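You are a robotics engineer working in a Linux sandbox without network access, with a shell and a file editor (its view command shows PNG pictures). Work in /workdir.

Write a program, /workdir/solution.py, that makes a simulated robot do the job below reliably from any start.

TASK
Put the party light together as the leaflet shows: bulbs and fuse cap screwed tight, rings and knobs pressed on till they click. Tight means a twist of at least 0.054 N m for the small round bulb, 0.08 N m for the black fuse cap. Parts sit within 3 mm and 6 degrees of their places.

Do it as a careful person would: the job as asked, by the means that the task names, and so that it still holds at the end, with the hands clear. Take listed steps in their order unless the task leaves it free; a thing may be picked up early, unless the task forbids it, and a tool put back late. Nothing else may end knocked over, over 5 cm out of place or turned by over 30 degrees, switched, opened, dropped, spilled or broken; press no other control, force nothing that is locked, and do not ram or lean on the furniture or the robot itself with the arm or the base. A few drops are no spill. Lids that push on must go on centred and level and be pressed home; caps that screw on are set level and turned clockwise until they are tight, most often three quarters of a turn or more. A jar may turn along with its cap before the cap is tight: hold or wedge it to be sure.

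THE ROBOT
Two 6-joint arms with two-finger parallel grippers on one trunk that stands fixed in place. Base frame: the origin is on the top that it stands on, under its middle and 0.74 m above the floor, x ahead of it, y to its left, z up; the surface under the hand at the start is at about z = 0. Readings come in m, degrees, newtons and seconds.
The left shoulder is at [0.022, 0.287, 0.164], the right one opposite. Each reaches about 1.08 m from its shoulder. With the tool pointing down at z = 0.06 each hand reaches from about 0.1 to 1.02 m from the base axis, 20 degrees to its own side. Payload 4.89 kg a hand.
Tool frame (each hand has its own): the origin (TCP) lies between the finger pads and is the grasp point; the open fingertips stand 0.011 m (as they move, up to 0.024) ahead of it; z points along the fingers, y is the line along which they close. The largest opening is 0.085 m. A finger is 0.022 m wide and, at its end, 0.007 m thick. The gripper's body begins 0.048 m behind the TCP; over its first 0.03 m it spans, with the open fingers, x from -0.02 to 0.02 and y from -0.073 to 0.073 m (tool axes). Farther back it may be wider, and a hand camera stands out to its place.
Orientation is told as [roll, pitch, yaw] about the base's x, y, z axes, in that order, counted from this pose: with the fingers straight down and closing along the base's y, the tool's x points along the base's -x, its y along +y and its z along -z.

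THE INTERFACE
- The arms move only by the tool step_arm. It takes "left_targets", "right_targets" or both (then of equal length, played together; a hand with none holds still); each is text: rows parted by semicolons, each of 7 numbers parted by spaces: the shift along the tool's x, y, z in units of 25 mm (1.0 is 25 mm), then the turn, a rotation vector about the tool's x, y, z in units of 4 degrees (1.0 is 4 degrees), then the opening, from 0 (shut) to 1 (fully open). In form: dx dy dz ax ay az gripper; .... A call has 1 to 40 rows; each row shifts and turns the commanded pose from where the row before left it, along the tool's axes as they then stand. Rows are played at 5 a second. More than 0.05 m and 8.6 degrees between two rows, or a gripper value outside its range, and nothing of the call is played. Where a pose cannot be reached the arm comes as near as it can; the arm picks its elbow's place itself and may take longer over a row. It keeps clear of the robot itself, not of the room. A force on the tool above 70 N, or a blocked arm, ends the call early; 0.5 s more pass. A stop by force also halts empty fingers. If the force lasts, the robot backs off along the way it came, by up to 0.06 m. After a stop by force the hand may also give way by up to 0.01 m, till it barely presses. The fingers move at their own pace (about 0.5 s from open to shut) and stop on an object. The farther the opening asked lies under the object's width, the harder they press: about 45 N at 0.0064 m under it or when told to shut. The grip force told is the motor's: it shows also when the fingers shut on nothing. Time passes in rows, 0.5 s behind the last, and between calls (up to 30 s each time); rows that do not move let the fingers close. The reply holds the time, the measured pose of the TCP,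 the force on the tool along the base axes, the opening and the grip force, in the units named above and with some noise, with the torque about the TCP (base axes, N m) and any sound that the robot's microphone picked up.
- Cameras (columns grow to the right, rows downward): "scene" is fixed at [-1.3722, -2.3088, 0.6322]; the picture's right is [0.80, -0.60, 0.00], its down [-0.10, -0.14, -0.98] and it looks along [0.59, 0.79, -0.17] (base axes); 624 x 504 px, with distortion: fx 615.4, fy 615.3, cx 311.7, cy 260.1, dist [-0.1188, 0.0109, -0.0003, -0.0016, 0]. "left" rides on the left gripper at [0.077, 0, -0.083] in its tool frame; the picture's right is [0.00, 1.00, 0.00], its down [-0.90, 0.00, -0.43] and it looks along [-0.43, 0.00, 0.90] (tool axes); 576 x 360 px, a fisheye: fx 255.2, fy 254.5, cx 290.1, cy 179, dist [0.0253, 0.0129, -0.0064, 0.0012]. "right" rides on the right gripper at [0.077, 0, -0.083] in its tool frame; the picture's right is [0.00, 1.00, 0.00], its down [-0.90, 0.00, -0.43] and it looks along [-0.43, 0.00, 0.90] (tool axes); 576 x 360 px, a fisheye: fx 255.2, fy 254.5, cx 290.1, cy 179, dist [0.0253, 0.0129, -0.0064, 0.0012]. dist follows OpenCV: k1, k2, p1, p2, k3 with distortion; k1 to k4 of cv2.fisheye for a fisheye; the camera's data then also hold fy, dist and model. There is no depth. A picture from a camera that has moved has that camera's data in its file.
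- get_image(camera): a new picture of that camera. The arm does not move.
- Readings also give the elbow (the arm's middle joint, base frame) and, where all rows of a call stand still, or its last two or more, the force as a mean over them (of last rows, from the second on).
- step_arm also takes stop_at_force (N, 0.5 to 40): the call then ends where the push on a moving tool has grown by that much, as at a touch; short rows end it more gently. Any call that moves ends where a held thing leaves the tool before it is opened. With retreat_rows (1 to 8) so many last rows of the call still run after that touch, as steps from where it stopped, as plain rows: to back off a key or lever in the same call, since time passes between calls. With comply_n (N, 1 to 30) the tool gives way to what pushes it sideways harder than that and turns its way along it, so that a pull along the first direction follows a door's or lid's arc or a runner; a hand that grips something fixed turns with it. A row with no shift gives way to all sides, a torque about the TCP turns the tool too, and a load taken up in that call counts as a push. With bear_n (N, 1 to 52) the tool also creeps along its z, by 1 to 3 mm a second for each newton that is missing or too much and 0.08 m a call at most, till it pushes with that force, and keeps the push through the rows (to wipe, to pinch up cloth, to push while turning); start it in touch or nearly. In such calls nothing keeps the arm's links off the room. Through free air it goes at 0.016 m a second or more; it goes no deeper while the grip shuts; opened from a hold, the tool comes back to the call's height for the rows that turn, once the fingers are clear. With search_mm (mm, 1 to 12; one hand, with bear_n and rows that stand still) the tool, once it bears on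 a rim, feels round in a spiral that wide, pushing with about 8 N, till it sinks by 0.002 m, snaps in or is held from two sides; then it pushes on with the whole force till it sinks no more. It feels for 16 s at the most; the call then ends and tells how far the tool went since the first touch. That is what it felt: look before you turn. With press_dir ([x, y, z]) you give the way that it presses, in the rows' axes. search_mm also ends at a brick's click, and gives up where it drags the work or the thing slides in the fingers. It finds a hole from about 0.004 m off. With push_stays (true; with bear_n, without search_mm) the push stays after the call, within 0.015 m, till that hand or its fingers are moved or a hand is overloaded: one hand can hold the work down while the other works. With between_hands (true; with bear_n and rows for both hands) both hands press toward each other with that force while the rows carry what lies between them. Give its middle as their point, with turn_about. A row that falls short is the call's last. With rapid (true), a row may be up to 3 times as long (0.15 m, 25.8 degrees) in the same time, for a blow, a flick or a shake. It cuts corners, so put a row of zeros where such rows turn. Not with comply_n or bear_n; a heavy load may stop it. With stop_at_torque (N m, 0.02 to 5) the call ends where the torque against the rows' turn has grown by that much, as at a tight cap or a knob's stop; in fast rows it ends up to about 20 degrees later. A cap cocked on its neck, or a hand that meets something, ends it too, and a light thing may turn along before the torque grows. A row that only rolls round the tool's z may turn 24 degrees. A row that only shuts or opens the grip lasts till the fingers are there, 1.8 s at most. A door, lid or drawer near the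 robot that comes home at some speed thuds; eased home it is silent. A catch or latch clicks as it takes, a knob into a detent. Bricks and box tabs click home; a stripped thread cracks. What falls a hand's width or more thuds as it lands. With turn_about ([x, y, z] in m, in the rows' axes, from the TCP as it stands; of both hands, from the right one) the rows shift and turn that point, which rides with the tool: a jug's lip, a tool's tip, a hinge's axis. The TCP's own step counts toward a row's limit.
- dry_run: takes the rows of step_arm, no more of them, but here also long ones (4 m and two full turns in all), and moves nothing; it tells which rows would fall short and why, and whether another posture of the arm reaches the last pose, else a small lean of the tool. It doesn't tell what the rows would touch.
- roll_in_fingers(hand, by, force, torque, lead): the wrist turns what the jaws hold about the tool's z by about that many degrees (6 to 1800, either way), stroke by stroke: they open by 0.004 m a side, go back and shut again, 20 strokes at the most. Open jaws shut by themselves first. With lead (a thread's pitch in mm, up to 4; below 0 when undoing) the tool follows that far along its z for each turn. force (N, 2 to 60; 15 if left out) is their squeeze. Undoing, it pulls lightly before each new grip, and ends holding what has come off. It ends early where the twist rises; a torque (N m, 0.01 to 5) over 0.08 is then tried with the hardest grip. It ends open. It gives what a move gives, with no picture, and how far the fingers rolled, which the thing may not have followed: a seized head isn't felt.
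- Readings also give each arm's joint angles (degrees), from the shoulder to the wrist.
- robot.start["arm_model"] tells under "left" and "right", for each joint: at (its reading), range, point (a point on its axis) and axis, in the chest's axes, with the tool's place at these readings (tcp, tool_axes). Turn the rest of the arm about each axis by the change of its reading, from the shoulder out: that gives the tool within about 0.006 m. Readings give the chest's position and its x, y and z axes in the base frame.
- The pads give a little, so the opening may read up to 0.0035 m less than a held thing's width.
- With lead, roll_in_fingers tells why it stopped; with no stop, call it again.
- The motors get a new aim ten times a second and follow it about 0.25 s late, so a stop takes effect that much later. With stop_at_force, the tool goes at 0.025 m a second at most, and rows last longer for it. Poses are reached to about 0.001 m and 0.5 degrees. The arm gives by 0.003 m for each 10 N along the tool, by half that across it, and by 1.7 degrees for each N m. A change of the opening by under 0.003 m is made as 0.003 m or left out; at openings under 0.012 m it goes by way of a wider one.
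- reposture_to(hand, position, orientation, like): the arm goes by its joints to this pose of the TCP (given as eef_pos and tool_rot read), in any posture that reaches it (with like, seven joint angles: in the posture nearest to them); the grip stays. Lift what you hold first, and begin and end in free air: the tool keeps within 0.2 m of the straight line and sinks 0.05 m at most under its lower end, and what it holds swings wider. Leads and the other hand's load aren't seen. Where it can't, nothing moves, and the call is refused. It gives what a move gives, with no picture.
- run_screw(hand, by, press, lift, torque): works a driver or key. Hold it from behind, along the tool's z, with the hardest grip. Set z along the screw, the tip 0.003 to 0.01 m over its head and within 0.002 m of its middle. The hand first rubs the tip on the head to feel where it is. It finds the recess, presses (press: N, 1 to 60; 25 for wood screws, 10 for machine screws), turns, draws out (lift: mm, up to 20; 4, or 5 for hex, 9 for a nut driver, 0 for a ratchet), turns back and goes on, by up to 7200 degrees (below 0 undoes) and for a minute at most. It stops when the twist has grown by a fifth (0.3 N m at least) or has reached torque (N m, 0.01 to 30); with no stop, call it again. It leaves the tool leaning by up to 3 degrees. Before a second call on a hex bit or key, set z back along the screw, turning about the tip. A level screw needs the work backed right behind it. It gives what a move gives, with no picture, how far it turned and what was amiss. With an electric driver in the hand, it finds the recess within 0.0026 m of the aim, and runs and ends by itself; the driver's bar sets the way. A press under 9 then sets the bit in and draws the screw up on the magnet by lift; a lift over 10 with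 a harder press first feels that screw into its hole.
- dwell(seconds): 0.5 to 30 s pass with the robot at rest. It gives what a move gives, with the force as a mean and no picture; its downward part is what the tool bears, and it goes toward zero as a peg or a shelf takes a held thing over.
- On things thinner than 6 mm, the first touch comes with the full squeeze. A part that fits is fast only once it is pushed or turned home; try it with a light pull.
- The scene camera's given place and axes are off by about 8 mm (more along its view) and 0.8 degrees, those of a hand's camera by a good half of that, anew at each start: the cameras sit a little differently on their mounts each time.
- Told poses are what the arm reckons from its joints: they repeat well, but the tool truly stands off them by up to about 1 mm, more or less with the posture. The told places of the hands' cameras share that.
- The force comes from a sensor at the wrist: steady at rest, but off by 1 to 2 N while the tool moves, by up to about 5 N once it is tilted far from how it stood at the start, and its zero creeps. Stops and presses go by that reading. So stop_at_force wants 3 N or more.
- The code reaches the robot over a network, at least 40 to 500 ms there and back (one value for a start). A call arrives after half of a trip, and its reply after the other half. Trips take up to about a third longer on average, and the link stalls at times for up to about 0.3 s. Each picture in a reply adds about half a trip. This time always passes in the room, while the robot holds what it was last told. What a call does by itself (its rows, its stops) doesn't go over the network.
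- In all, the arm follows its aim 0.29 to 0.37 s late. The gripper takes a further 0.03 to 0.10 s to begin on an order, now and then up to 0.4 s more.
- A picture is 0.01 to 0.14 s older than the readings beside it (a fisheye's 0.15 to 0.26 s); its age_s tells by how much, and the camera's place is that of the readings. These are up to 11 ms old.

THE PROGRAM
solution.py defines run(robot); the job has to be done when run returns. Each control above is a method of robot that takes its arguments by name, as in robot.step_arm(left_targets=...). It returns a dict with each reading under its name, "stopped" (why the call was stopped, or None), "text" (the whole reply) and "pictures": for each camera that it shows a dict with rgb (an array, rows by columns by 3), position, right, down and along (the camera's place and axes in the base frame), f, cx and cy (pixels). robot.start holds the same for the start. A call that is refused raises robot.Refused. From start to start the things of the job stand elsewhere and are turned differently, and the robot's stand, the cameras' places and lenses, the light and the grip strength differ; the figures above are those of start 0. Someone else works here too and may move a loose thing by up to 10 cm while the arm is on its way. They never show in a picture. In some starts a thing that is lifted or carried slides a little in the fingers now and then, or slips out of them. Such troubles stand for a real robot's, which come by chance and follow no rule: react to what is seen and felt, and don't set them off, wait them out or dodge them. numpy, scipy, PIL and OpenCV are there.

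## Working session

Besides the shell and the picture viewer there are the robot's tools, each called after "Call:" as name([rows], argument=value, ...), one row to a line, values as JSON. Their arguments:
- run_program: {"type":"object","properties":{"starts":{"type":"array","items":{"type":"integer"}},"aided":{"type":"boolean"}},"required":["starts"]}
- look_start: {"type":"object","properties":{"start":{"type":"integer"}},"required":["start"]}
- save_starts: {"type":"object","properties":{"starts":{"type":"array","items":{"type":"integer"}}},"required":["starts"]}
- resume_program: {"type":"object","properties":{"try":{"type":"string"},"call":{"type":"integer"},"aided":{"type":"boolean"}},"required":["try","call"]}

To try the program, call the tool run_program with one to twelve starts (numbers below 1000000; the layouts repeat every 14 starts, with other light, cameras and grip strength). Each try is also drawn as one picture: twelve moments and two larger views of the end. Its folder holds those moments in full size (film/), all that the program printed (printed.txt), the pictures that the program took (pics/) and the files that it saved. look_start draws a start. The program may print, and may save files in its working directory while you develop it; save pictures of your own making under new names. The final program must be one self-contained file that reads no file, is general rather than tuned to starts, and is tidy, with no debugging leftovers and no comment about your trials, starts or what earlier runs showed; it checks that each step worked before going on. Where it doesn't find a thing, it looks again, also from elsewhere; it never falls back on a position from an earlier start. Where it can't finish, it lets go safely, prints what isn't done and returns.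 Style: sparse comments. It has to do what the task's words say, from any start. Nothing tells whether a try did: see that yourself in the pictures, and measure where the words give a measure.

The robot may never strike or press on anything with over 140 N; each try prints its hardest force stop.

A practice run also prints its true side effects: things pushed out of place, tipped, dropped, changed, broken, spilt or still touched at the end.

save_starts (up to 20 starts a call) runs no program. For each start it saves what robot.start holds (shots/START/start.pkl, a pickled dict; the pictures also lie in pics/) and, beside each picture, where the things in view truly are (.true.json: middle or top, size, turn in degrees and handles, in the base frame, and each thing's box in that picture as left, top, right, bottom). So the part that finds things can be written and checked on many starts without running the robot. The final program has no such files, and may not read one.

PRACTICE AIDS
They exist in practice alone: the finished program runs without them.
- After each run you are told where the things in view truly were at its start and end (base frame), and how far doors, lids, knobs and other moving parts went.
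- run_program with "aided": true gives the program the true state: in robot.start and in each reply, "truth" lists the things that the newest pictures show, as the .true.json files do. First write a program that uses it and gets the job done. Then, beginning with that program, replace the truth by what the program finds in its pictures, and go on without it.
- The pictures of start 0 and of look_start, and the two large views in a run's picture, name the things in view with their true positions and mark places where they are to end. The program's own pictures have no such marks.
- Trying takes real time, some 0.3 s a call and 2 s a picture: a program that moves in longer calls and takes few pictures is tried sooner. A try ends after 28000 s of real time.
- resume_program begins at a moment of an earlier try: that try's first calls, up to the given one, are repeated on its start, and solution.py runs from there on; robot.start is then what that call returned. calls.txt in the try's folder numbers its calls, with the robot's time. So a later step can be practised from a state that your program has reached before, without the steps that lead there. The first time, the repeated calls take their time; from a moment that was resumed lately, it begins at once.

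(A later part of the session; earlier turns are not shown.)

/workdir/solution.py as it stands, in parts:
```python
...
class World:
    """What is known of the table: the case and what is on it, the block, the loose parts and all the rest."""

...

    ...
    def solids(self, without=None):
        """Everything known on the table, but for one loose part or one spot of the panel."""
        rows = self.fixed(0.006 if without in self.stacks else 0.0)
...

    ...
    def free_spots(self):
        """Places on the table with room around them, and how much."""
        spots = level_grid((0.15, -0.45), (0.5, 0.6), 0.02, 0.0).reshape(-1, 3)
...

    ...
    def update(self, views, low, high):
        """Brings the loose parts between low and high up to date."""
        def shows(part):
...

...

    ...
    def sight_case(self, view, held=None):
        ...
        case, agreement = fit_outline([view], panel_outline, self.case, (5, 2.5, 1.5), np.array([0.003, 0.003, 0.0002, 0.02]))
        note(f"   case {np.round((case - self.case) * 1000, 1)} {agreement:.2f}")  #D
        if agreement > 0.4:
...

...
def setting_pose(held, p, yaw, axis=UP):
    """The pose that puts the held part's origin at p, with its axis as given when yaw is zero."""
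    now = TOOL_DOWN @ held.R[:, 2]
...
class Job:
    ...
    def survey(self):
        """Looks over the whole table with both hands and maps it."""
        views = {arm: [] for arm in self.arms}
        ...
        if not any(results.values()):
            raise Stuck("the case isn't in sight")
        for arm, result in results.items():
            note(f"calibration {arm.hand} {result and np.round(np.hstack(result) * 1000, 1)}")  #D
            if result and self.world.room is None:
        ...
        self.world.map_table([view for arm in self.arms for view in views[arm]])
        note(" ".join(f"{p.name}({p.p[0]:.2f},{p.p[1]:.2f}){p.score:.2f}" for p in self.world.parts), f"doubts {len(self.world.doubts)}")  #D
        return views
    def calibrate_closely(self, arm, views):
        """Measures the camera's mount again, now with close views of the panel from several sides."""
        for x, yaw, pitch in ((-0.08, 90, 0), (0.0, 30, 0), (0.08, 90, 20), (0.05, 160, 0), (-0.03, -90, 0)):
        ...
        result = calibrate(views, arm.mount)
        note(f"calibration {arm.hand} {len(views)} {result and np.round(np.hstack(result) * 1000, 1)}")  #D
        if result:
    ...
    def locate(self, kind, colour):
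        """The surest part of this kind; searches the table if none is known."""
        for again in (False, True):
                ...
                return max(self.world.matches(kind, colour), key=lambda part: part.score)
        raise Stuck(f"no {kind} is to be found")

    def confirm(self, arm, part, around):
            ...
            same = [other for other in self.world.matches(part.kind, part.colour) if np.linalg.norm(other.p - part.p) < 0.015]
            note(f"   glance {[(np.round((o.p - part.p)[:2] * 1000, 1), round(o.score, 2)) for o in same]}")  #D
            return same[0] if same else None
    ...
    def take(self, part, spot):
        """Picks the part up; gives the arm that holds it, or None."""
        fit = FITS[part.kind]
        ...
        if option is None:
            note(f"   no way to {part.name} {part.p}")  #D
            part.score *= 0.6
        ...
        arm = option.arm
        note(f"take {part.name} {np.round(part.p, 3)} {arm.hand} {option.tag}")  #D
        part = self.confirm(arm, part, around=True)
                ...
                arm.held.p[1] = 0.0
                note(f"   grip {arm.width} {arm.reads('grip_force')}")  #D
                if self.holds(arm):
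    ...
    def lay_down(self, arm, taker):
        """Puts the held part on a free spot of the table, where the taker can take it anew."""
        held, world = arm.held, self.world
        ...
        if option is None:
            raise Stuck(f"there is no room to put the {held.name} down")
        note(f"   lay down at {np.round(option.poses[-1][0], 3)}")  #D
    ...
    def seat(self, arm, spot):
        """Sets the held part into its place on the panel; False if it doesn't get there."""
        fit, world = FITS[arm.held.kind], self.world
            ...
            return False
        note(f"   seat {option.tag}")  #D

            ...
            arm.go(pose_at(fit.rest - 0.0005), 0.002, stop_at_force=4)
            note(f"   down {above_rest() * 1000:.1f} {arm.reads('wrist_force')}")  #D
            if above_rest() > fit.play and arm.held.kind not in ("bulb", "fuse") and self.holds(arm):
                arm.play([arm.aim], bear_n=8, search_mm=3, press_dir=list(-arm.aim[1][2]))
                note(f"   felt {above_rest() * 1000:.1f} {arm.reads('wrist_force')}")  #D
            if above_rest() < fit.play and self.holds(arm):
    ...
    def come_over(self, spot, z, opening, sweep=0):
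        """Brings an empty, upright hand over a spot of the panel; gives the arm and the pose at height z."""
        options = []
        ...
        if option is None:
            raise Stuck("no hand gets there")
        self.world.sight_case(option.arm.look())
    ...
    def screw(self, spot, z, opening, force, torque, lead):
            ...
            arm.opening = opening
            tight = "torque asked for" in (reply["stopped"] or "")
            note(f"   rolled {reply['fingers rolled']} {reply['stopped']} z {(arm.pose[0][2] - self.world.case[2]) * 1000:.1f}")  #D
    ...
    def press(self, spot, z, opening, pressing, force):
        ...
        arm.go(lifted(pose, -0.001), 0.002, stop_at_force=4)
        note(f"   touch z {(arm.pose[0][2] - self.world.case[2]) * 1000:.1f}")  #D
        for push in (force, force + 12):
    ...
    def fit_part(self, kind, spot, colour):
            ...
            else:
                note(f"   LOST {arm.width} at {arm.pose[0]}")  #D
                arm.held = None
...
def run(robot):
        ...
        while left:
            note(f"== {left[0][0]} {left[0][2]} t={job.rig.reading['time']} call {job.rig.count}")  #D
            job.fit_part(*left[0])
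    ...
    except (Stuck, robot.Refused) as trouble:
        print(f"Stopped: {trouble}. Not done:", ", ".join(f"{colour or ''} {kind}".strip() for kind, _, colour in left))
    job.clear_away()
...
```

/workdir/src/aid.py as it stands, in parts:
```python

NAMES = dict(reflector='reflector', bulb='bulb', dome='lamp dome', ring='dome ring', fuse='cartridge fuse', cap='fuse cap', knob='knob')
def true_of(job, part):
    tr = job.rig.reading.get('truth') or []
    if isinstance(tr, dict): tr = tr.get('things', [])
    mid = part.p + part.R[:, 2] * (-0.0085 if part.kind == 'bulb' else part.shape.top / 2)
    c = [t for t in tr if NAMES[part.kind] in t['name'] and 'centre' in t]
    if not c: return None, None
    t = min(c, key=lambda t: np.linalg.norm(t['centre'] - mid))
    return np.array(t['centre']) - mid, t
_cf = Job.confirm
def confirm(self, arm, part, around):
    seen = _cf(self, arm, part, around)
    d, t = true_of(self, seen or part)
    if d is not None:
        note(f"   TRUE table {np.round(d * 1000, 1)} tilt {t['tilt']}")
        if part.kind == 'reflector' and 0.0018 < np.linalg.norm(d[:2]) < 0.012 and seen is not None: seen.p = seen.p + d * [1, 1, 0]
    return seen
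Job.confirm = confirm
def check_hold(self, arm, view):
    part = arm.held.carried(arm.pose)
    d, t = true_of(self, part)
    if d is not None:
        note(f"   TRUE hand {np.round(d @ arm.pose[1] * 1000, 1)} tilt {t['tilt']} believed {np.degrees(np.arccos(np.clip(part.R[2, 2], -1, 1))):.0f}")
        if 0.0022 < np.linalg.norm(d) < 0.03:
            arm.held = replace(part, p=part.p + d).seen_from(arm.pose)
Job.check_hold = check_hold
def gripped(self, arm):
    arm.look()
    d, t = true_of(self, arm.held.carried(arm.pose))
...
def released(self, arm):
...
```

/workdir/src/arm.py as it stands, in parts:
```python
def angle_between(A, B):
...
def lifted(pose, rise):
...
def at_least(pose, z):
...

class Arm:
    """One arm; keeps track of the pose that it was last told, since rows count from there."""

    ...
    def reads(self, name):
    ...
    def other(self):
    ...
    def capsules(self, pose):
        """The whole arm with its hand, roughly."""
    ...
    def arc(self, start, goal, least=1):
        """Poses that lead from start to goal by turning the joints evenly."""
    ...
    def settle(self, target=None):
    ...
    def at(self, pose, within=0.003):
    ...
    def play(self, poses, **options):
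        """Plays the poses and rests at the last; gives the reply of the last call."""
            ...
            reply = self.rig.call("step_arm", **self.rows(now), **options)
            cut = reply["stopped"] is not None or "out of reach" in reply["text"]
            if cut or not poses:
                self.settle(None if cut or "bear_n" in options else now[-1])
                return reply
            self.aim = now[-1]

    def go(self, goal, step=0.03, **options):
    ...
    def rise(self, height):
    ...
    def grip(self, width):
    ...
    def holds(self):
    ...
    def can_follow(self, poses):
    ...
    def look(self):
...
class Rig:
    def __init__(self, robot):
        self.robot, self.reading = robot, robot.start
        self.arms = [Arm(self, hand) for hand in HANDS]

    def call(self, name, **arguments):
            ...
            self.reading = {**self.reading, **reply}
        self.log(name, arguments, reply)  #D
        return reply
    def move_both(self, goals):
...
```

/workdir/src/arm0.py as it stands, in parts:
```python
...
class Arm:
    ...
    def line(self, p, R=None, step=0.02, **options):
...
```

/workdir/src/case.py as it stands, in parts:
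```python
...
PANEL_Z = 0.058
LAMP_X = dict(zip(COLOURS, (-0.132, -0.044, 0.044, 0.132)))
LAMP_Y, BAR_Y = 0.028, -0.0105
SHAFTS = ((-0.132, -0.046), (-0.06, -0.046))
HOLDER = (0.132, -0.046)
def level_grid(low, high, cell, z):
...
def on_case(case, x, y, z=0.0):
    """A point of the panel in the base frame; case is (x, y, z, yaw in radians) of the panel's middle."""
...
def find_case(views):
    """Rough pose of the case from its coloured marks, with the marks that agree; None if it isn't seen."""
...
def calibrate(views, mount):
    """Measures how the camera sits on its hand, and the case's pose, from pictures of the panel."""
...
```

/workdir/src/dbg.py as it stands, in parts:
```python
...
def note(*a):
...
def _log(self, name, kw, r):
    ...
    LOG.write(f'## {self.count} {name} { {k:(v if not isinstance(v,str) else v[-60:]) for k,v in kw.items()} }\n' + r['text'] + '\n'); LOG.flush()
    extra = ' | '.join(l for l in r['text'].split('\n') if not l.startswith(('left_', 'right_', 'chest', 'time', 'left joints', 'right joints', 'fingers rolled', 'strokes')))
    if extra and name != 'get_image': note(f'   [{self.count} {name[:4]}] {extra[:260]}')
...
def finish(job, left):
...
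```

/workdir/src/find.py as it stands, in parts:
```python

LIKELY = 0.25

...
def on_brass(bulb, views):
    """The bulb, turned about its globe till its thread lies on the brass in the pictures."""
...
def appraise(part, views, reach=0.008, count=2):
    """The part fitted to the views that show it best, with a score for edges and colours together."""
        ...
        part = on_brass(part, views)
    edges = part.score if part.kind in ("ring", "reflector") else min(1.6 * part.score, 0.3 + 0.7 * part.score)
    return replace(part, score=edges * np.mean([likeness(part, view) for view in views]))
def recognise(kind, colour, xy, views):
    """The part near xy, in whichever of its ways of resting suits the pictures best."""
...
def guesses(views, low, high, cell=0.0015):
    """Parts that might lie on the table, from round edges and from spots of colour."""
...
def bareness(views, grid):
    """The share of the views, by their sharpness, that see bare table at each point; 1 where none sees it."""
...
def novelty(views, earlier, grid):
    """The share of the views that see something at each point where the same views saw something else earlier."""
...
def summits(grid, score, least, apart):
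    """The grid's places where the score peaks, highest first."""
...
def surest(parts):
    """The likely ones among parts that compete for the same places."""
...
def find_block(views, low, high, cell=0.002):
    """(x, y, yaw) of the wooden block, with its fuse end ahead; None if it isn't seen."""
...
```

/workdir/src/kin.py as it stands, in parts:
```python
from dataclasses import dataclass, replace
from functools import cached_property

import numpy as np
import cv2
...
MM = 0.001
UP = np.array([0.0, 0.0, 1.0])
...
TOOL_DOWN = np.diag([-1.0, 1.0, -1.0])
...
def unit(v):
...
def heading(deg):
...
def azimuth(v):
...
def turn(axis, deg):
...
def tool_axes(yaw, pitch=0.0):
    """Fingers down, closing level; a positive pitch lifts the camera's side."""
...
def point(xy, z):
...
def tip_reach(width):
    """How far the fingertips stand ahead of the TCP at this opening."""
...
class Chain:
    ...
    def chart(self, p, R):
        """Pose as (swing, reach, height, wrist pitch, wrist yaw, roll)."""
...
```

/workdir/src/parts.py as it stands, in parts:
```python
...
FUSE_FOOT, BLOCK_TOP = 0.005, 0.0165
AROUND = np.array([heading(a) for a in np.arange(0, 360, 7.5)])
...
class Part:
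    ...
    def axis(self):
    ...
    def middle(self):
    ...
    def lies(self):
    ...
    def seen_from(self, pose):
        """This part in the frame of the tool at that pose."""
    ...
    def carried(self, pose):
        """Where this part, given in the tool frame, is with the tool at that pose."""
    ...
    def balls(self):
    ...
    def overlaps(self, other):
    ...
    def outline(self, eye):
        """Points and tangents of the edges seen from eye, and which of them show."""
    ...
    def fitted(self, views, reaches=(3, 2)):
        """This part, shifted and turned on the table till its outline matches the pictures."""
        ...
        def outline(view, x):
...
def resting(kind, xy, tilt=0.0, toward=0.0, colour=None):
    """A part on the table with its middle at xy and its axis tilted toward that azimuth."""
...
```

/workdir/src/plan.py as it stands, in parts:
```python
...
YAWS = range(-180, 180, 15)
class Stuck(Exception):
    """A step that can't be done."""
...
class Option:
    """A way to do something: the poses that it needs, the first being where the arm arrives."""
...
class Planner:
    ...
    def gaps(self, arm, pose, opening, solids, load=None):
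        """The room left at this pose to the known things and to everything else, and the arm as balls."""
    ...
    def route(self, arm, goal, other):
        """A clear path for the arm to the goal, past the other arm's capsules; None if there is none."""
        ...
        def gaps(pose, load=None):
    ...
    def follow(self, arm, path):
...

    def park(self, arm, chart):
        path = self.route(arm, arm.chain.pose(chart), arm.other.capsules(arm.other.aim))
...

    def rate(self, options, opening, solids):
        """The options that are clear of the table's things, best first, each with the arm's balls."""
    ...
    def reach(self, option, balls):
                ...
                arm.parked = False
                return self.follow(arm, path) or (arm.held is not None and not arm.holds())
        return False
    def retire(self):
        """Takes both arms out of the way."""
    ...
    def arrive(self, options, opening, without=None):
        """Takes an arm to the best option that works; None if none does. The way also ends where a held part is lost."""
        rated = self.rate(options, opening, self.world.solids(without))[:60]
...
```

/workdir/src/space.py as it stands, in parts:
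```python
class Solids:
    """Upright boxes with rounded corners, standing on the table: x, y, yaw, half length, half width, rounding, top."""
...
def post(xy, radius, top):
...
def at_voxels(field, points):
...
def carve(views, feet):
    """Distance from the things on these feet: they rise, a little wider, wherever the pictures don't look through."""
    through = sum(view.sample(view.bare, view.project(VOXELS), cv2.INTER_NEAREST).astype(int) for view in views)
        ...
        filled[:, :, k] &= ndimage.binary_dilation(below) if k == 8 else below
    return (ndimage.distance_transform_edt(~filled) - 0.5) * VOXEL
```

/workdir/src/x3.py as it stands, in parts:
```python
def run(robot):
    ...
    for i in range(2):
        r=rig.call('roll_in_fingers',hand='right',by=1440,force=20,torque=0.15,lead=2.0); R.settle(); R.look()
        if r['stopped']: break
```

```bash
cd /workdir && cat > src/world.py <<'EOF'


TABLE_LOW, TABLE_HIGH = np.array([-0.06, -0.72]), np.array([0.7, 0.8])
LAMPS = {colour: (x, LAMP_Y) for colour, x in LAMP_X.items()}


class World:
    """What is known of the table: the case and what is on it, the block, the loose parts and all the rest."""

    def __init__(self, arms):
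        self.feet = [post(arm.chain.base, 0.076, 0.1) for arm in arms] + [post((0, 0), 0.045, 0.03)]
        self.case = self.block = self.clutter = self.filled = self.room = self.overview = None
        self.parts, self.doubts, self.news = [], [], []
        self.stacks = {spot: [(0.026, 0.006), (0.008, 0.02)] for spot in LAMPS.values()}
        self.stacks.update({spot: [(0.008, 0.02)] for spot in (*SHAFTS, HOLDER)})

    def fixed(self, sink=0.0):
        rows = [(*self.case[:2], self.case[3], 0.18, 0.075, 0.0, PANEL_Z - sink)]
        return rows + ([] if self.block is None else [(*self.block, 0.12, 0.025, 0.0, BLOCK_TOP)])

    def solids(self, without=None):
        """Everything known on the table, but for one loose part or one spot of the panel."""
        rows = self.fixed(0.006 if without in self.stacks else 0.0)
        for spot, stack in self.stacks.items():
            rows += [post(on_case(self.case, *spot), r, PANEL_Z + top) for r, top in stack if spot != without]
        return Solids(rows + [post(ball, ball[3], part.height) for part in self.parts if part is not without for ball in part.balls()])

    def is_taken(self, points):
        return (Solids(self.fixed() + self.feet).distance(points * [1, 1, 0]) < 0.004) | (at_voxels(self.clutter, points) > 0.5)

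    def free_spots(self):
        """Places on the table with room around them, and how much."""
        spots = level_grid((0.15, -0.45), (0.5, 0.6), 0.02, 0.0).reshape(-1, 3)
        room = np.minimum(Solids(list(self.solids().rows) + self.feet).distance(spots), at_voxels(self.room, spots + 0.03 * UP))
        found = []
        for i in np.argsort(-room):
            if room[i] > 0.035 and all(np.linalg.norm(spots[i] - other) > 0.09 for other, _ in found):
                found.append((spots[i], room[i]))
        return found

    def map_table(self, views):
        """Maps the table from the views of a survey, and lists the places that deserve a closer look."""
        first = self.overview is None
        in_block = [part for part in self.parts if part.kind == "fuse" and not part.lies]
        block = find_block(views, TABLE_LOW, TABLE_HIGH)
        if block is not None:
            if in_block or self.block is None:
                fuse = Part("fuse", point(block, FUSE_FOOT) + 0.1 * heading(np.degrees(block[2])), np.eye(3), score=0.5)
                self.parts = [part for part in self.parts if part not in in_block] + [fuse]
            self.block = block
        shadows = [(*foot[:5], foot[5] + 0.07, foot[6]) for foot in self.feet] + [(-0.1, 0, 0, 0.15, 0.6, 0, 0.1)]
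        if first:
            self.clutter = ndimage.binary_dilation(strangers(views, Solids(self.fixed() + shadows), 0.048)).astype(float)
        self.update(views, TABLE_LOW, TABLE_HIGH)
        known = [(*row[:5], 0.02, row[6]) for row in self.fixed()]
        known += [post(part.middle, part.shape.radius + 0.005, 0.02) for part in self.parts]
        if first:
            self.filled = carve(views, strangers(views, Solids(known + shadows), 0.024))
            self.room = distances(self.filled)
        else:
            grid = level_grid(TABLE_LOW, TABLE_HIGH, 0.002, 0.006)
            fresh = cv2.GaussianBlur(novelty(views, self.overview, grid).astype(np.float32), (0, 0), 3)
            self.news = [xy for xy in summits(grid, fresh, 0.12, 20) if not self.is_taken(point(xy, 0)[None])[0]]
        self.overview = views
        covered = strangers(views, Solids(known + self.feet), 0.008).astype(np.float32)
        lone = cv2.GaussianBlur(covered, (0, 0), 1.5) - cv2.GaussianBlur(covered, (0, 0), 5)
        self.doubts = []
        for xy in [part.p[:2] for part in self.parts if part.score < SURE] + summits(FLOOR_PLAN, lone * (self.clutter == 0), 0.1, 4):
            if (xy > TABLE_LOW).all() and (xy < TABLE_HIGH).all() and all(np.linalg.norm(xy - other) > 0.06 for other in self.doubts):
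                self.doubts.append(xy)

    def make_room(self, part):
        """Takes a part that was mapped as something else out of the things to keep clear of."""
        if at_voxels(self.room, point(part.middle, ROOM_LOW[2])[None])[0] < 0:
            self.filled[np.linalg.norm(FLOOR_PLAN[..., :2] - part.middle[:2], axis=-1) < part.shape.radius + 0.025] = False
            self.room = distances(self.filled)

    def update(self, views, low, high):
        """Brings the loose parts between low and high up to date."""
        def shows(part):
            inside = (part.p[:2] > low).all() and (part.p[:2] < high).all()
            in_view = any(view.sees(part.middle + part.shape.radius * AROUND).mean() > 0.8 for view in views)
            return inside and in_view and part.kind != "fuse" and not part.is_upset

        shown = [part for part in self.parts if shows(part)]
        hidden = [part for part in self.parts if part not in shown]
        fresh = [part for part in guesses(views, low, high) if not self.is_taken(part.balls()[:, :3]).any()]
        found = surest(appraise(part, views) for part in shown + fresh)
        found = [part for part in found if not any(part.overlaps(other) for other in hidden)]
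        unclear = [replace(part, score=0.5 * part.score) for part in shown if not any(part.overlaps(other) for other in found)
                   and bareness(views, point(part.p, 0.0) + 0.7 * part.shape.radius * AROUND[None]).mean() < 0.6]
        self.parts = hidden + found + unclear

    def add(self, part):
        self.parts = [other for other in self.parts if not part.overlaps(other)] + [part]

    def matches(self, kind, colour, least=LIKELY):
        return [part for part in self.parts if (part.kind, part.colour) == (kind, colour) and part.score > least]

    def sight_case(self, view, held=None):
        """Corrects the case's pose by one picture; False if the picture doesn't show it."""
        if held is not None:
            view.cover(held.outline(view.p)[0])
        for searched in (False, True):
            start = find_case([view])[0] if searched else self.case
            if start is None:
                break
            masked = copy(view)
            masked.open = view.open.copy()
            for spot, stack in self.stacks.items():
                for r, top in stack:
                    masked.cover(on_case(start, *spot) + np.vstack([r * AROUND, r * AROUND + top * UP]))
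            case, agreement = fit_outline([masked], panel_outline, start, (5, 2.5, 1.5), np.array([0.003, 0.003, 0.0002, 0.02]))
            note(f"   case {np.round((case - self.case) * 1000, 1)} {agreement:.2f}")  #D
            if agreement > 0.45:
                self.case = np.array([*case[:2], self.case[2], case[3]])
                return True
        return False
EOF
python3 - <<'EOF'
s=open('src/space.py').read()
s=s.replace('''    """Distance from the things on these feet: they rise, a little wider, wherever the pictures don't look through."""''','''    """The voxels of the things on these feet: they rise, a little wider, wherever the pictures don't look through."""''')
s=s.replace('''    return (ndimage.distance_transform_edt(~filled) - 0.5) * VOXEL''','''    return filled


def distances(filled):
    return (ndimage.distance_transform_edt(~filled) - 0.5) * VOXEL''')
open('src/space.py','w').write(s)
s=open('src/kin.py').read()
s=s.replace("from dataclasses import","from collections import Counter\nfrom copy import copy\nfrom dataclasses import",1)
open('src/kin.py','w').write(s)
s=open('src/find.py').read()
s=s.replace("LIKELY = 0.25","\nLIKELY, SURE = 0.25, 0.42")
open('src/find.py','w').write(s)
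s=open('src/arm.py').read()
s=s.replace('''class Arm:
''','''class Slipped(Exception):
    """A held part has left the fingers."""


class Arm:
''')
s=s.replace('''            cut = reply["stopped"] is not None or "out of reach" in reply["text"]
            if cut or not poses:
                self.settle(None if cut or "bear_n" in options else now[-1])
                return reply
''','''            lost = self.held is not None and not self.holds()
            cut = lost or reply["stopped"] is not None or "out of reach" in reply["text"]
            if cut or not poses:
                self.settle(None if cut or "bear_n" in options else now[-1])
                if lost:
                    raise Slipped(self)
                return reply
''')
s=s.replace('''        self.robot, self.reading = robot, robot.start
''','''        self.robot, self.reading, self.snaps = robot, robot.start, 0
''')
s=s.replace('''        self.log(name, arguments, reply)  #D''','''        self.snaps += any(line.startswith("heard") and "snap" in line for line in reply["text"].splitlines())
        self.log(name, arguments, reply)  #D''')
open('src/arm.py','w').write(s)
s=open('src/plan.py').read()
s=s.replace("return self.follow(arm, path) or (arm.held is not None and not arm.holds())","return self.follow(arm, path)")
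s=s.replace("None if none does. The way also ends where a held part is lost.","None if none does.")
open('src/plan.py','w').write(s)
EOF
cat > src/job.py <<'EOF'


@dataclass(frozen=True)
class Fit:
    """How a kind of part goes into its place; heights are those of its shape's origin above the panel."""

    foot: float  # fingertips above its underside
    entry: float  # where it begins to go on
    rest: float  # where it is let go
    play: float  # how much higher it may come to rest


FITS = {
    "reflector": Fit(0.003, 0.02, 0.006, 0.0032),
    "bulb": Fit(0.0, 0.05, 0.0435, 0.0017),
    "dome": Fit(0.013, 0.048, 0.006, 0.005),
    "ring": Fit(0.003, 0.05, 0.0013, 0.004),
    "fuse": Fit(0.023, 0.022, 0.0, 0.008),
    "cap": Fit(0.008, 0.023, 0.0174, 0.0025),
    "knob": Fit(0.005, 0.014, 0.0032, 0.004),
}
SQUEEZE, SPARE, RELEASE = 0.005, 0.017, 0.012
HALF_FINGER, STEEPEST, CLEAR_Z = 0.011, 46, 0.125
# Hand poses for the overview: x, y to the hand's own side, yaw of the left hand.
SURVEY = ((0.5, 0.16, 0), (0.5, 0.5, 0), (0.52, 0.46, -150), (0.52, 0.17, -170), (0.32, 0.15, -170), (0.2, 0.16, -175),
          (0.3, 0.15, -90), (0.36, 0.42, -135), (0.3, 0.66, -100), (0.34, 0.6, 0), (0.26, 0.17, 0))
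STEPS = ([(kind, spot, colour) for kind in ("reflector", "bulb", "dome", "ring") for colour, spot in LAMPS.items()]
         + [("fuse", HOLDER, None), ("cap", HOLDER, None)] + [("knob", spot, None) for spot in SHAFTS])


def grasp_pose(part, yaw, pitch):
    """The pose in which the jaws take the part; the yaw counts from its axis if it lies."""
    shape, foot = part.shape, FITS[part.kind].foot
    R = tool_axes(yaw + part.lies * azimuth(part.axis), pitch)
    tilt, sin, cos = np.clip(pitch / 25, -1, 1), abs(np.sin(np.radians(pitch))), np.cos(np.radians(pitch))
    if part.kind == "bulb":
        return part.p - R @ [-0.004 * tilt, 0, 0.018], R
    tips = R[:, 2] * tip_reach(shape.width)
    if part.lies:
        toward_hand = -np.sign(part.axis @ R[:, 2]) if pitch else 1.0
        along = min(foot, 0.01) + HALF_FINGER * cos - 0.5 * shape.top
        depth = min(0.8 * shape.radius, 0.015) - HALF_FINGER * sin
        return part.middle + toward_hand * along * part.axis - depth * UP - tips, R
    return part.middle + (foot + 0.005 * sin - 0.5 * shape.top) * UP + 0.006 * tilt * R[:, 0] - tips, R


def grasps(part):
    """The ways to take a part: yaw, pitch and cost. The dear ones only serve to move it to a better spot."""
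    if part.lies:
        yaws, pitches = ((0, -15, 15, -30, 30, -45, 45), (40, 33, 25, 12, 0, -15, -25)) if part.kind == "bulb" else \
            ((0,), (58, 52, 47, 30, 15, 0, -15, -30))
        for yaw, back, pitch in product(yaws, (0, 180), pitches):
            slant = lean(part.seen_from(grasp_pose(part, yaw + back, pitch)))
            good = slant < STEEPEST + 2 and abs(yaw) <= 15
            yield yaw + back, pitch, abs(yaw) + (slant - 35 if good else 100 + abs(pitch))
    elif part.is_upset:
        yield from ((yaw, pitch, 100 * (pitch == 0)) for yaw in YAWS for pitch in (-30, 60, 0))
    else:
        yield from ((yaw, pitch, abs(pitch) + 5 * (pitch < 0)) for yaw in YAWS for pitch in (40, 33, 25, 12, 0, -15, -25))


def lowest_tip(pose, width):
    corners = [[x, y, tip_reach(width)] for x in (-HALF_FINGER, HALF_FINGER) for y in (-width / 2 - 0.007, width / 2 + 0.007)]
    return pose[0][2] + (corners @ pose[1][2]).min()


def lean(held):
    return np.degrees(np.arccos(np.clip(-held.axis[2], -1, 1)))


def setting_pose(held, p, yaw, axis=UP):
    """The pose that puts the held part's origin at p, with its axis as given when yaw is zero."""
    now = TOOL_DOWN @ held.axis
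    R = turn(UP, yaw) @ turn(unit(np.cross(now, axis)), np.degrees(np.arccos(np.clip(now @ axis, -1, 1)))) @ TOOL_DOWN
    return p - R @ held.p, R


def ways_to_rest(held):
    """The held part as it can be put on the table at the origin, best way first."""
    ahead = azimuth(TOOL_DOWN @ held.axis)
    ways = [resting(held.kind, (0, 0), tilt, ahead + back, held.colour)
            for tilt in held.shape.tilts for back in ((0, 180) if tilt % 180 else (0,))]
    poses = [setting_pose(held, part.p, 0, part.axis) for part in ways]
    fine = [part for part, pose in zip(ways, poses) if pose[1][2, 2] < -0.4 and lowest_tip(pose, held.shape.width) > 0]
    as_held = held.carried((np.zeros(3), TOOL_DOWN))
    return fine or [replace(as_held, p=as_held.p - point(as_held.middle, min(ball[2] - ball[3] for ball in as_held.balls())))]


class Job:
    def __init__(self, robot):
        self.rig = Rig(robot)
        self.arms = self.rig.arms
        self.world = World(self.arms)
        self.planner = Planner(self.world, self.arms)
        self.refusals = Counter()  # how often an arm didn't get to a spot
        self.wary = set()  # kinds of which a part may have fallen over

    # Looking

    def survey(self):
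        """Looks over the whole table with both hands and maps it."""
        views = {arm: [] for arm in self.arms}
        self.rig.move_both([at_least(arm.aim, 0.32) for arm in self.arms])
        for x, y, yaw in SURVEY:
            self.rig.move_both([(np.array([x, side * y, 0.3]), tool_axes(side * yaw)) for side in (1, -1)])
            for arm in self.arms:
                arm.parked = False
                views[arm].append(arm.look())
        results = {arm: calibrate(views[arm], arm.mount) for arm in self.arms}
        if not any(results.values()):
            raise Stuck("the case isn't in sight")
        for arm, result in results.items():
            note(f"calibration {arm.hand} {result and np.round(np.hstack(result) * 1000, 1)}")  #D
            if result and self.world.overview is None:
                arm.mount = result[0]
            for view in views[arm]:
                view.remount(arm.mount)
        self.world.case = max(filter(None, results.values()), key=lambda result: result[2])[1]
        self.world.map_table([view for arm in self.arms for view in views[arm]])
        note(" ".join(f"{p.name}({p.p[0]:.2f},{p.p[1]:.2f}){p.score:.2f}" for p in self.world.parts), f"doubts {len(self.world.doubts)} news {np.round(self.world.news, 2).tolist()}")  #D
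        return views

    def survey_again(self):
        x, y, yaw = SURVEY[0]
        self.planner.retire()
        for arm, side in zip(self.arms, (1, -1)):
            arm.opening = 0.085
            if not self.planner.move(arm, (np.array([x, side * y, 0.32]), tool_axes(side * yaw))):
                raise Stuck("the hands don't get to where they overlook the table")
        self.survey()

    def calibrate_closely(self, arm, views):
        """Measures the camera's mount again, now with close views of the panel from several sides."""
        for x, yaw, pitch in ((-0.08, 90, 0), (0.0, 30, 0), (0.08, 90, 20), (0.05, 160, 0), (-0.03, -90, 0)):
            p = on_case(self.world.case, x, 0.0, 0.1)
            options = [Option(arm, [(p, tool_axes(np.degrees(self.world.case[3]) + yaw + off, pitch))], abs(off)) for off in (0, -30, 30)]
            if self.planner.arrive(options, 0.085):
                views = views + [arm.look()]
        result = calibrate(views, arm.mount)
        note(f"calibration {arm.hand} {len(views)} {result and np.round(np.hstack(result) * 1000, 1)}")  #D
        if result:
            arm.mount, self.world.case = result[:2]

    def look_at(self, xy, count):
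        """Close views of a place on the table, from as many different sides."""
        views, yaws = [], []
        for _ in range(count):
            options = []
            for arm, yaw, pitch in product(self.arms, YAWS[::2], (-15, 0, 25)):
                R = tool_axes(yaw, pitch)
                alike = sum(60 * np.cos(np.radians(yaw - other)) for other in yaws)
                options.append(Option(arm, [(point(xy, 0.0) - CLEAR_Z * R[:, 2], R)], alike + pitch / 2 + self.distance(arm, xy), (yaw,)))
            option = self.planner.arrive(options, 0.085)
            if option is None:
                break
            views.append(option.arm.look())
            yaws.append(option.tag[0])
        return views

    def inspect(self, xy, kind, colour):
        """Looks closely at a place; gives the part of this kind there if it was told apart in all its ways of resting."""
        views = self.look_at(xy, 3 if kind in self.wary else 1)
        if not views:
            return None
        self.world.update(views, xy - 0.1, xy + 0.1)
        if kind in self.wary:
            part = recognise(kind, colour, xy, views)
            note(f"   recognised {part.name} {np.round(part.middle, 3)} {np.round(part.axis, 2)} {part.score:.2f}")  #D
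            rivals = [other.score for other in self.world.parts if other.overlaps(part) and other.kind != kind]
            if part.score > max(rivals + [LIKELY]) and not self.world.is_taken(part.middle[None])[0]:
                self.world.add(part)
                return part
        return None

    def locate(self, kind, colour):
        """The surest part of this kind; searches the table if none is known."""
        world = self.world
        for again in (False, True):
            if again:
                self.wary.add(kind)
                self.survey_again()
                world.doubts = world.news + world.doubts
            while world.doubts and not world.matches(kind, colour, SURE):
                note(f"   search {kind} at {world.doubts[0]}")  #D
                part = self.inspect(world.doubts.pop(0), kind, colour)
                if part is not None and part.score > SURE:
                    return part
            for part in sorted(world.matches(kind, colour), key=lambda part: -part.score):
                if kind in self.wary and not (kind == "fuse" and not part.lies):
                    part = self.inspect(part.middle[:2], kind, colour)
                if part is not None:
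                    return part
        raise Stuck(f"no {kind} is to be found")

    def look_for(self, kind, colour, near):
        """Finds a part that was lost near this place, by what has changed on the table."""
        self.wary.add(kind)
        self.survey_again()
        for xy in sorted(self.world.news, key=lambda xy: np.linalg.norm(xy - near[:2]))[:5]:
            part = self.inspect(xy, kind, colour)
            if part is not None:
                return part
        return None

    def glance(self, part, view):
        """The part as this picture shows it, or None if it isn't there."""
        world = self.world
        if part.kind == "fuse" or part.is_upset:
            seen = appraise(part, [view])
            world.parts.remove(part)
            world.parts.append(seen if seen.score > LIKELY else replace(part, score=0.0))
        else:
            world.update([view], part.p[:2] - 0.13, part.p[:2] + 0.13)
        same = [other for other in world.matches(part.kind, part.colour) if np.linalg.norm(other.p - part.p) < 0.015]
        note(f"   glance {[(np.round((o.p - part.p)[:2] * 1000, 1), round(o.score, 2)) for o in same]}")  #D
        return same[0] if same else None

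    # Taking and setting down

    @staticmethod
    def distance(arm, p):
        return 25 * np.linalg.norm(p[:2] - arm.chain.base[:2])

    def setting_options(self, arm, held, spot):
        fit, case = FITS[held.kind], self.world.case
        for yaw in YAWS:
            poses = [setting_pose(held, on_case(case, *spot, z), yaw) for z in (max(fit.entry + 0.04, 0.08), fit.entry + 0.008, fit.rest)]
            facing = heading(yaw) @ unit(on_case(case, 0.5 * spot[0], BAR_Y) - on_case(case, *spot))
            yield Option(arm, poses, 8 * facing * np.sign(spot[1]), (yaw,))

    def handicap(self, arm, held, spot):
        """The cost of leaving it to this arm to set a part in that is held like this."""
        solids = self.world.solids(spot)
        able = any(self.planner.rate([option], held.shape.width + RELEASE, solids) for option in self.setting_options(arm, held, spot))
        return 150 * (not able) + 60 * self.refusals[arm, spot]

    @staticmethod
    def usual_hold(part):
        part = resting(part.kind, (0, 0), 77 if part.kind == "bulb" else 0)
        return part.seen_from(grasp_pose(part, 0, 40 * part.lies))

    def grasp_options(self, part, spot):
        for arm in self.arms:
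            handicaps = {None: self.handicap(arm, self.usual_hold(part), spot)}
            for yaw, pitch, cost in grasps(part):
                pose = grasp_pose(part, yaw, pitch)
                way = pitch if cost < 100 and part.axis[2] > -0.7 else None
                if way not in handicaps:
                    handicaps[way] = self.handicap(arm, part.seen_from(pose), spot)
                cost += handicaps[way] + self.distance(arm, part.p)
                yield Option(arm, [at_least(pose, CLEAR_Z), self.hover(part, pose), pose], cost, (yaw, pitch))

    @staticmethod
    def hover(part, pose, gap=0.016):
        return lifted(pose, part.height + gap - lowest_tip(pose, part.shape.width))

    def take(self, part, spot):
        """Picks the part up; gives the arm that holds it, or None."""
        world, opening = self.world, part.shape.width + SPARE
        world.make_room(part)
        option = self.planner.arrive(self.grasp_options(part, spot), opening, part)
        if option is None:
            note(f"   no way to {part.name} {part.p}")  #D
            part.score *= 0.6
            return None
        arm = option.arm
        note(f"take {part.name} {np.round(part.p, 3)} {arm.hand} {option.tag}")  #D
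        views = [arm.look()]
        part = self.glance(part, views[0])
        if part is None or self.planner.gaps(arm, grasp_pose(part, *option.tag), opening, world.solids(part))[0] < 0.001:
            return None
        arm.go(self.hover(part, grasp_pose(part, *option.tag)), 0.015)
        views.append(arm.look())
        seen = appraise(part, views, 0.003)
        note(f"   confirm {np.round((seen.p - part.p)[:2] * 1000, 1)} {angle_between(seen.R, part.R):.1f} {seen.score:.2f} {seen.fitted(views[1:]).score:.2f}")  #D
        self.confirmed(seen)  #D
        if seen.score > 0.15 and seen.fitted(views[1:]).score > 0.2 and self.grasp(arm, seen, grasp_pose(seen, *option.tag)):
            world.parts.remove(part)
            arm.go(lifted(arm.aim, 0.03), 0.008)
        else:
            part.score *= 0.7
        arm.go(at_least(arm.aim, CLEAR_Z), 0.02)
        return arm if arm.held else None

    def grasp(self, arm, part, pose):
        opening = arm.opening
        arm.go(self.hover(part, pose, 0.008))
        arm.go(pose, 0.003, stop_at_force=6)
        if not arm.at(pose, 0.002):
            return False
        arm.grip(part.shape.width - SQUEEZE)
        held = part.seen_from(arm.pose)
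        held.p[1] = 0.0
        arm.held = held
        note(f"   grip {arm.width} {arm.reads('grip_force')}")  #D
        if not arm.holds():
            arm.held = None
            arm.grip(opening)
        elif part.kind == "bulb":
            arm.held = on_brass(held.carried(arm.pose), [arm.look()]).seen_from(arm.pose)
        self.gripped(arm)  #D
        return arm.held is not None

    def let_go(self, arm, rise):
        arm.grip(arm.held.shape.width + RELEASE)
        arm.held = None
        arm.rise(rise)

    def lay_down(self, arm, taker):
        """Puts the held part on a free spot of the table, where the taker can take it anew."""
        held, world = arm.held, self.world
        opening, solids = held.shape.width + SPARE, world.solids()
        options = []
        for (spot, room), yaw, (rank, way) in product(world.free_spots(), YAWS[::2], enumerate(ways_to_rest(held))):
            pose = setting_pose(held, spot + turn(UP, yaw) @ way.p, yaw, way.axis)
            laid = held.carried(pose)
            again = grasp_pose(laid, 0, 40 if held.kind == "bulb" else 52) if laid.lies else grasp_pose(laid, yaw, 0)
            awkward = min(self.planner.gaps(taker, again, opening, solids)[:2]) < 0.005
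            cost = 60 * rank + 100 * awkward + 20 * np.linalg.norm((spot - arm.aim[0])[:2]) - 400 * min(room, 0.07)
            options.append(Option(arm, [at_least(pose, CLEAR_Z), pose], cost))
        option = self.planner.arrive(options, opening)
        if option is None:
            raise Stuck(f"there is no room to put the {held.name} down")
        pose = option.poses[-1]
        note(f"   lay down at {np.round(pose[0], 3)} axis {np.round(held.carried(pose).axis, 2)} tool {np.round(pose[1][:, 2], 2)}")  #D
        arm.go(lifted(pose, 0.015), 0.015)
        arm.go(lifted(pose, -0.001), 0.0015, stop_at_force=3)
        world.add(replace(held.carried(pose), score=1.0))
        if held.kind != "bulb":
            self.wary.add(held.kind)
        self.let_go(arm, 0.09)

    def come_to(self, spot, options, opening):
        """Arrives over a spot of the panel by one of options(), making sure that the case is where it was thought to be."""
        world = self.world
        for _ in range(3):
            expected = on_case(world.case, *spot)
            option = self.planner.arrive(options(), opening, spot)
            if option is None:
                return None
            if not self.sight(option.arm):
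                option.arm.rise(0.12)
                self.sight(option.arm)
            elif np.linalg.norm(on_case(world.case, *spot) - expected) < 0.006:
                return option
        raise Stuck("the case isn't where it was")

    def sight(self, arm):
        return self.world.sight_case(arm.look(), arm.held and arm.held.carried(arm.pose))

    def seat(self, arm, spot):
        """Sets the held part into its place on the panel; False if it doesn't get there."""
        held, world, fit = arm.held, self.world, FITS[arm.held.kind]
        if lean(held) > STEEPEST + 5:
            return False
        option = self.come_to(spot, lambda: self.setting_options(arm, held, spot), held.shape.width + RELEASE)
        if option is None:
            self.refusals[arm, spot] += 1
            return False
        note(f"   seat {option.tag}")  #D

        def pose_at(z):
            return setting_pose(held, on_case(world.case, *spot, z), *option.tag)

        def above_rest():
            return held.carried(arm.pose).p[2] - world.case[2] - fit.rest

        arm.go(pose_at(fit.entry + 0.008), 0.012)
        for _ in range(3):
            self.sight(arm)
            self.gripped(arm, "hand")  #D
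            arm.go(pose_at(fit.entry + 0.003))
            touched = arm.go(pose_at(fit.rest - 0.004), MM, stop_at_force=3)["stopped"]
            note(f"   down {above_rest() * 1000:.1f} {arm.reads('wrist_force')}")  #D
            for _ in range(3):
                if above_rest() > fit.play:
                    arm.play([arm.aim], bear_n=3, search_mm=4, press_dir=list(-arm.aim[1][2]))
                    note(f"   felt {above_rest() * 1000:.1f} {arm.reads('wrist_force')}")  #D
            if touched and above_rest() < fit.play:
                world.stacks[spot].append((held.shape.radius, fit.rest + held.shape.top))
                self.let_go(arm, 0.045)
                self.released(arm)  #D
                return True
            arm.go(lifted(arm.aim, max(fit.entry + 0.008 - fit.rest - above_rest(), 0.005)), 0.005)
        arm.rise(0.04)
        return False

    # Making fast

    def come_over(self, spot, z, opening, sweep=0):
        """Brings an empty, upright hand over a spot of the panel; gives the arm and the pose at height z."""
        def options():
            for arm, yaw in product(self.arms, YAWS):
                poses = [(on_case(self.world.case, *spot, z), tool_axes(yaw - off)) for off in range(0, sweep + 1, 40)]
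                if np.ptp([arm.chain.chart(*pose)[5] for pose in poses]) < sweep + 1:
                    yield Option(arm, [lifted(poses[0], 0.045), *poses], 10 * arm.parked, (yaw,))

        option = self.come_to(spot, options, opening)
        if option is None:
            raise Stuck("no hand gets there")
        return option.arm, (on_case(self.world.case, *spot, z), tool_axes(*option.tag))

    def screw(self, spot, z, opening, force, torque, lead):
        arm, pose = self.come_over(spot, z, opening, 160)
        arm.go(lifted(pose, 0.03))
        arm.go(pose, 0.004, stop_at_force=6)
        tight = False
        for _ in range(4):
            reply = self.rig.call("roll_in_fingers", hand=arm.hand, by=1440, force=force, torque=torque, lead=lead)
            arm.settle()
            arm.opening = opening
            tight = "torque asked for" in (reply["stopped"] or "")
            note(f"   rolled {reply.get('fingers rolled')} {reply['stopped']} z {(arm.pose[0][2] - self.world.case[2]) * 1000:.1f}")  #D
            if tight or reply["stopped"]:
                break
            arm.play(arm.arc(arm.aim, (point(pose[0], arm.aim[0][2]), pose[1])))
        arm.grip(opening)
        arm.rise(0.06)
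        self.released(arm, "fast")  #D
        return tight

    def press(self, spot, z, opening, pressing, snaps):
        """Presses till a snap is heard; snaps is how many were heard before this part was set on."""
        arm, pose = self.come_over(spot, z, opening)
        arm.go(lifted(pose, 0.008), 0.005, stop_at_force=6)
        arm.grip(pressing)
        arm.go(lifted(pose, -0.002), 0.002, stop_at_force=4)
        note(f"   touch z {(arm.pose[0][2] - self.world.case[2]) * 1000:.1f}")  #D
        for push in (30, 42, 52):
            arm.play([arm.aim] * 6, bear_n=push)
            note(f"   press {push} {self.rig.snaps > snaps} z {(arm.pose[0][2] - self.world.case[2]) * 1000:.1f}")  #D
            if self.rig.snaps > snaps:
                break
        arm.go(lifted(pose, 0.008), 0.004)
        arm.grip(opening)
        arm.rise(0.05)
        self.released(arm, "fast")  #D
        return self.rig.snaps > snaps

    def make_fast(self, kind, spot, snaps):
        if kind == "bulb":
            return self.screw(spot, 0.055, 0.04, 15, 0.1, 2.5)
        if kind == "cap":
            return self.screw(spot, 0.0495, 0.04, 20, 0.15, 1.6)
        if kind == "ring":
            return self.press(spot, 0.035, 0.062, 0.05, snaps)
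        if kind == "knob":
            return self.press(spot, 0.045, 0.0, 0.0, snaps)
        return True

    # The whole

    def fit_part(self, kind, spot, colour):
        colour, part = colour if kind == "dome" else None, None
        for _ in range(12):
            snaps = self.rig.snaps
            try:
                arm, part = self.take(part or self.locate(kind, colour), spot), None
                if arm is None:
                    continue
                if not self.seat(arm, spot):
                    usual = self.usual_hold(arm.held)
                    self.lay_down(arm, min((arm, arm.other), key=lambda taker: self.handicap(taker, usual, spot)))
                    continue
            except Slipped as slip:
                arm = slip.args[0]
                note(f"   LOST {arm.width} at {arm.pose[0]}")  #D
                self.let_go(arm, max(0.16 - arm.aim[0][2], 0.0))
                part = self.look_for(kind, colour, arm.aim[0])
                continue
            if any(self.make_fast(kind, spot, snaps) for _ in range(2)):
                return
            raise Stuck(f"the {kind} doesn't come fast")
        raise Stuck(f"the {kind} doesn't go in")

    def clear_away(self):
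        """Puts down what is still held and takes the arms away from the work."""
        for arm in self.arms:
            try:
                if arm.held is not None:
                    self.lay_down(arm, arm)
            except Slipped:
                arm.held = None
            except Stuck as trouble:
                print(f"Still in the {arm.hand} hand: {trouble}.")
        if self.world.room is not None:
            self.planner.retire()


def run(robot):
    job, left = Job(robot), list(STEPS)
    try:
        views = job.survey()
        for arm in job.arms:
            job.calibrate_closely(arm, views[arm])
        while left:
            note(f"== {left[0][0]} {left[0][2]} t={job.rig.reading['time']} call {job.rig.count}")  #D
            job.fit_part(*left[0])
            left.pop(0)
    except (Stuck, robot.Refused) as trouble:
        print(f"Stopped: {trouble}. Not done:", ", ".join(f"{colour or ''} {kind}".strip() for kind, _, colour in left))
    job.clear_away()
    finish(job, left)  #D
EOF
python3 - <<'EOF'
s=open('/workdir/src/kin.py').read()
s=s.replace("from functools import cached_property\n","from functools import cached_property\nfrom itertools import product\n")
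open('/workdir/src/kin.py','w').write(s)
s=open('/workdir/src/plan.py').read()
a=s.index('    def park('); b=s.index('    def rate(')
s=s[:a]+'''    def move(self, arm, goal):
        path = self.route(arm, goal, arm.other.capsules(arm.other.aim))
        return path is not None and arm.can_follow(path) and self.follow(arm, path)

    def park(self, arm, chart):
        arm.parked = self.move(arm, arm.chain.pose(chart))
        return arm.parked

'''+s[b:]
open('/workdir/src/plan.py','w').write(s)
s=open('/workdir/src/dbg.py').read()
s+='''
NAMES = dict(reflector='reflector', bulb='bulb', dome='lamp dome', ring='dome ring', fuse='cartridge fuse', cap='fuse cap', knob='knob')
def true_of(job, part):
    tr = job.rig.reading.get('truth') or []
    if isinstance(tr, dict): tr = tr.get('things', [])
    mid = part.p + part.R[:, 2] * (-0.0085 if part.kind == 'bulb' else part.shape.top / 2)
    c = [t for t in tr if NAMES[part.kind] in t['name'] and 'centre' in t]
    if not c: return None, None
    t = min(c, key=lambda t: np.linalg.norm(t['centre'] - mid))
    return np.array(t['centre']) - mid, t
def _confirmed(self, seen):
    d, t = true_of(self, seen)
    if d is not None: note(f"   TRUE table {np.round(d * 1000, 1)} tilt {t['tilt']}")
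def _gripped(self, arm, label='grip'):
    if arm.held is None: return
    if label == 'grip' and arm.held.kind != 'bulb' and 'truth' in self.rig.reading: arm.look()
    d, t = true_of(self, arm.held.carried(arm.pose))
    if d is not None: note(f"   TRUE {label} {np.round(d @ arm.pose[1] * 1000, 1)} tilt {t['tilt']}")
def _released(self, arm, label='set'):
    view = arm.look()
    kind, spot, colour = STEP
    part = Part(kind, on_case(self.world.case, *spot, FITS[kind].rest), np.eye(3), colour)
    if label == 'set':
        seen = part.fitted([view]); note(f"   seen {np.round((seen.p - part.p)[:2] * 1000, 1)} {seen.score:.2f}")
    d, t = true_of(self, part)
    if d is not None: note(f"   TRUE {label} {np.round(d * 1000, 1)} tilt {t['tilt']}")
Job.confirmed, Job.gripped, Job.released = _confirmed, _gripped, _released
'''
s=s.replace("if not l.startswith(('left_',","if not l.startswith(('head pan', 'left_',")
open('/workdir/src/dbg.py','w').write(s)
EOF
rm src/aid.py src/arm0.py src/mot0.py src/e[234].py src/x[0-3].py; src/build.sh; cat tmp/det.py tmp/dev.py
```

```text
from mos import *
import time,warnings
warnings.simplefilter('ignore')
N=dict(reflector=4,bulb=4,dome=4,ring=4,cap=1,knob=2,fuse=0)
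def fixed_of(s,B):
    c=M[s,'left'][1]
    return Solids([(c[0],c[1],c[3],.18,.075,0,.058),(*B,.12,.025,0,.0165),post((.06,.42),.076,.2),post((.06,-.42),.076,.2),post((0,0),.045,.2)])
def taken_of(s,B,V):
    F=fixed_of(s,B); g=level_grid((-0.1,-0.76),(0.74,0.8),0.004,0.0); flat=g.reshape(-1,3)
    d=F.distance(flat).reshape(g.shape[:2]); db=Solids([post((.06,.42),.13,.2),post((.06,-.42),.13,.2),post((0,0),.12,.2)]).distance(flat).reshape(g.shape[:2])
    big=((bareness(V,g)<0.4)&(d>0.012)&(db>0)).astype(np.uint8)
    big=cv2.dilate(cv2.morphologyEx(big,cv2.MORPH_OPEN,disc(12)),disc(2))
    m=(big>0)|(d<0.008)
    return lambda p: ndimage.map_coordinates(m.astype(float),((p-g[0,0])[:,:2]/0.004).T,order=0,cval=1)>0
if __name__=='__main__':
  for s in map(int,sys.argv[1:]):
    V=allviews(s); t0=time.time()
    B=find_block(V,(-0.08,-0.72),(0.74,0.8)); P=find_parts(V,(-0.06,-0.72),(0.70,0.8),taken_of(s,B,V))
    pickle.dump((B,[(p.kind,p.p,p.R,p.colour,p.score) for p in P]),open(f'det{s}.pkl','wb'))
    T=truth(s); line=f'== {s} %.1fs '%(time.time()-t0)
    for k in SHAPES:
        out=[]
        for i,p in enumerate([p for p in P if p.kind==k]):
            c=p.p-0.0083*p.R[:,2]*(k=='bulb')
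            d=[np.linalg.norm(np.array(t['centre'][:2])-c[:2]) for t in T if k in t['name'].split()[-1] and (not p.colour or p.colour in t['name'])]
            e=min(d)*1000 if d and min(d)<0.02 else None
            out.append(('|' if i==N[k] else '')+('(%.2f,%.2f)'%tuple(p.p[:2]) if p.score<0.5 or i>=N[k] else '')+'%d'%(p.score*100)+('' if e is None else '[%.0f]'%e if e>2.5 else "'"))
        if N[k]: line+=' '+k[:4]+': '+' '.join(out)+(' MISSING' if len(out)<N[k] else '')
    print(line,flush=True)
import json,glob,re,sys
from mont import mont
def load(*names):
    g={'__name__':'__main__'}
    exec(''.join(open('/workdir/src/'+n).read() for n in names),g)
    g.pop('__name__'); return g
import numpy as np,cv2
def pic(f):
    d=json.load(open(f[:-4]+'.json')); d['rgb']=cv2.imread(f)[...,::-1]; return d
def draw(v,pts,col=(0,255,0),im=None,s=1):
    if im is None: im=cv2.resize(v.soft[...,::-1].astype(np.uint8),None,fx=s,fy=s,interpolation=cv2.INTER_CUBIC)
    for u in v.project(pts):
        cv2.circle(im,(int(round((u[0]+.5)*s-.5)),int(round((u[1]+.5)*s-.5))),0 if s<3 else 1,col,-1)
    return im
import pickle
def survey(run):
    out=pickle.load(open(f'/workdir/runs/{run}/survey.pkl','rb'))
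    for h,p,r in out: p['rgb']=cv2.imdecode(p['rgb'],1)
    return out
def truth(s):
    seen={}
    for c in ['scene','left','right']:
        for t in json.load(open(f'/workdir/shots/{s%14}/pics/000_{c}.true.json'))['things']: seen[(t['name'],tuple(t['centre']))]=t
    return list(seen.values())
def views(G,run):
    S=survey(run); st=pickle.load(open('/workdir/shots/0/start.pkl','rb'))
    ch={h:G['Chain'](h,st['arm_model'][h]) for h in G['HANDS']}
    V={'left':[],'right':[]}
    for h,p,r in S:
        caps=[G['MAST']]
        for k in ch:
            R=G['Rotation'].from_euler('xyz',r[k+'_tool_rot'],degrees=True).as_matrix()@G['TOOL_DOWN']; P=np.array(r[k+'_eef_pos'])
            L=ch[k].links(ch[k].chart(P,R))[0]
            if L is not None: caps.append(L)
            if k!=h: caps.append((np.array([P-0.14*R[:,2]]),np.array([P-0.04*R[:,2]]),np.array([0.09])))
        V[h].append(G['View'](p,np.array(r[h+'_eef_pos']),np.zeros(6),r[h+'_gripper_width'],G['joined'](*caps)))
    return V
```

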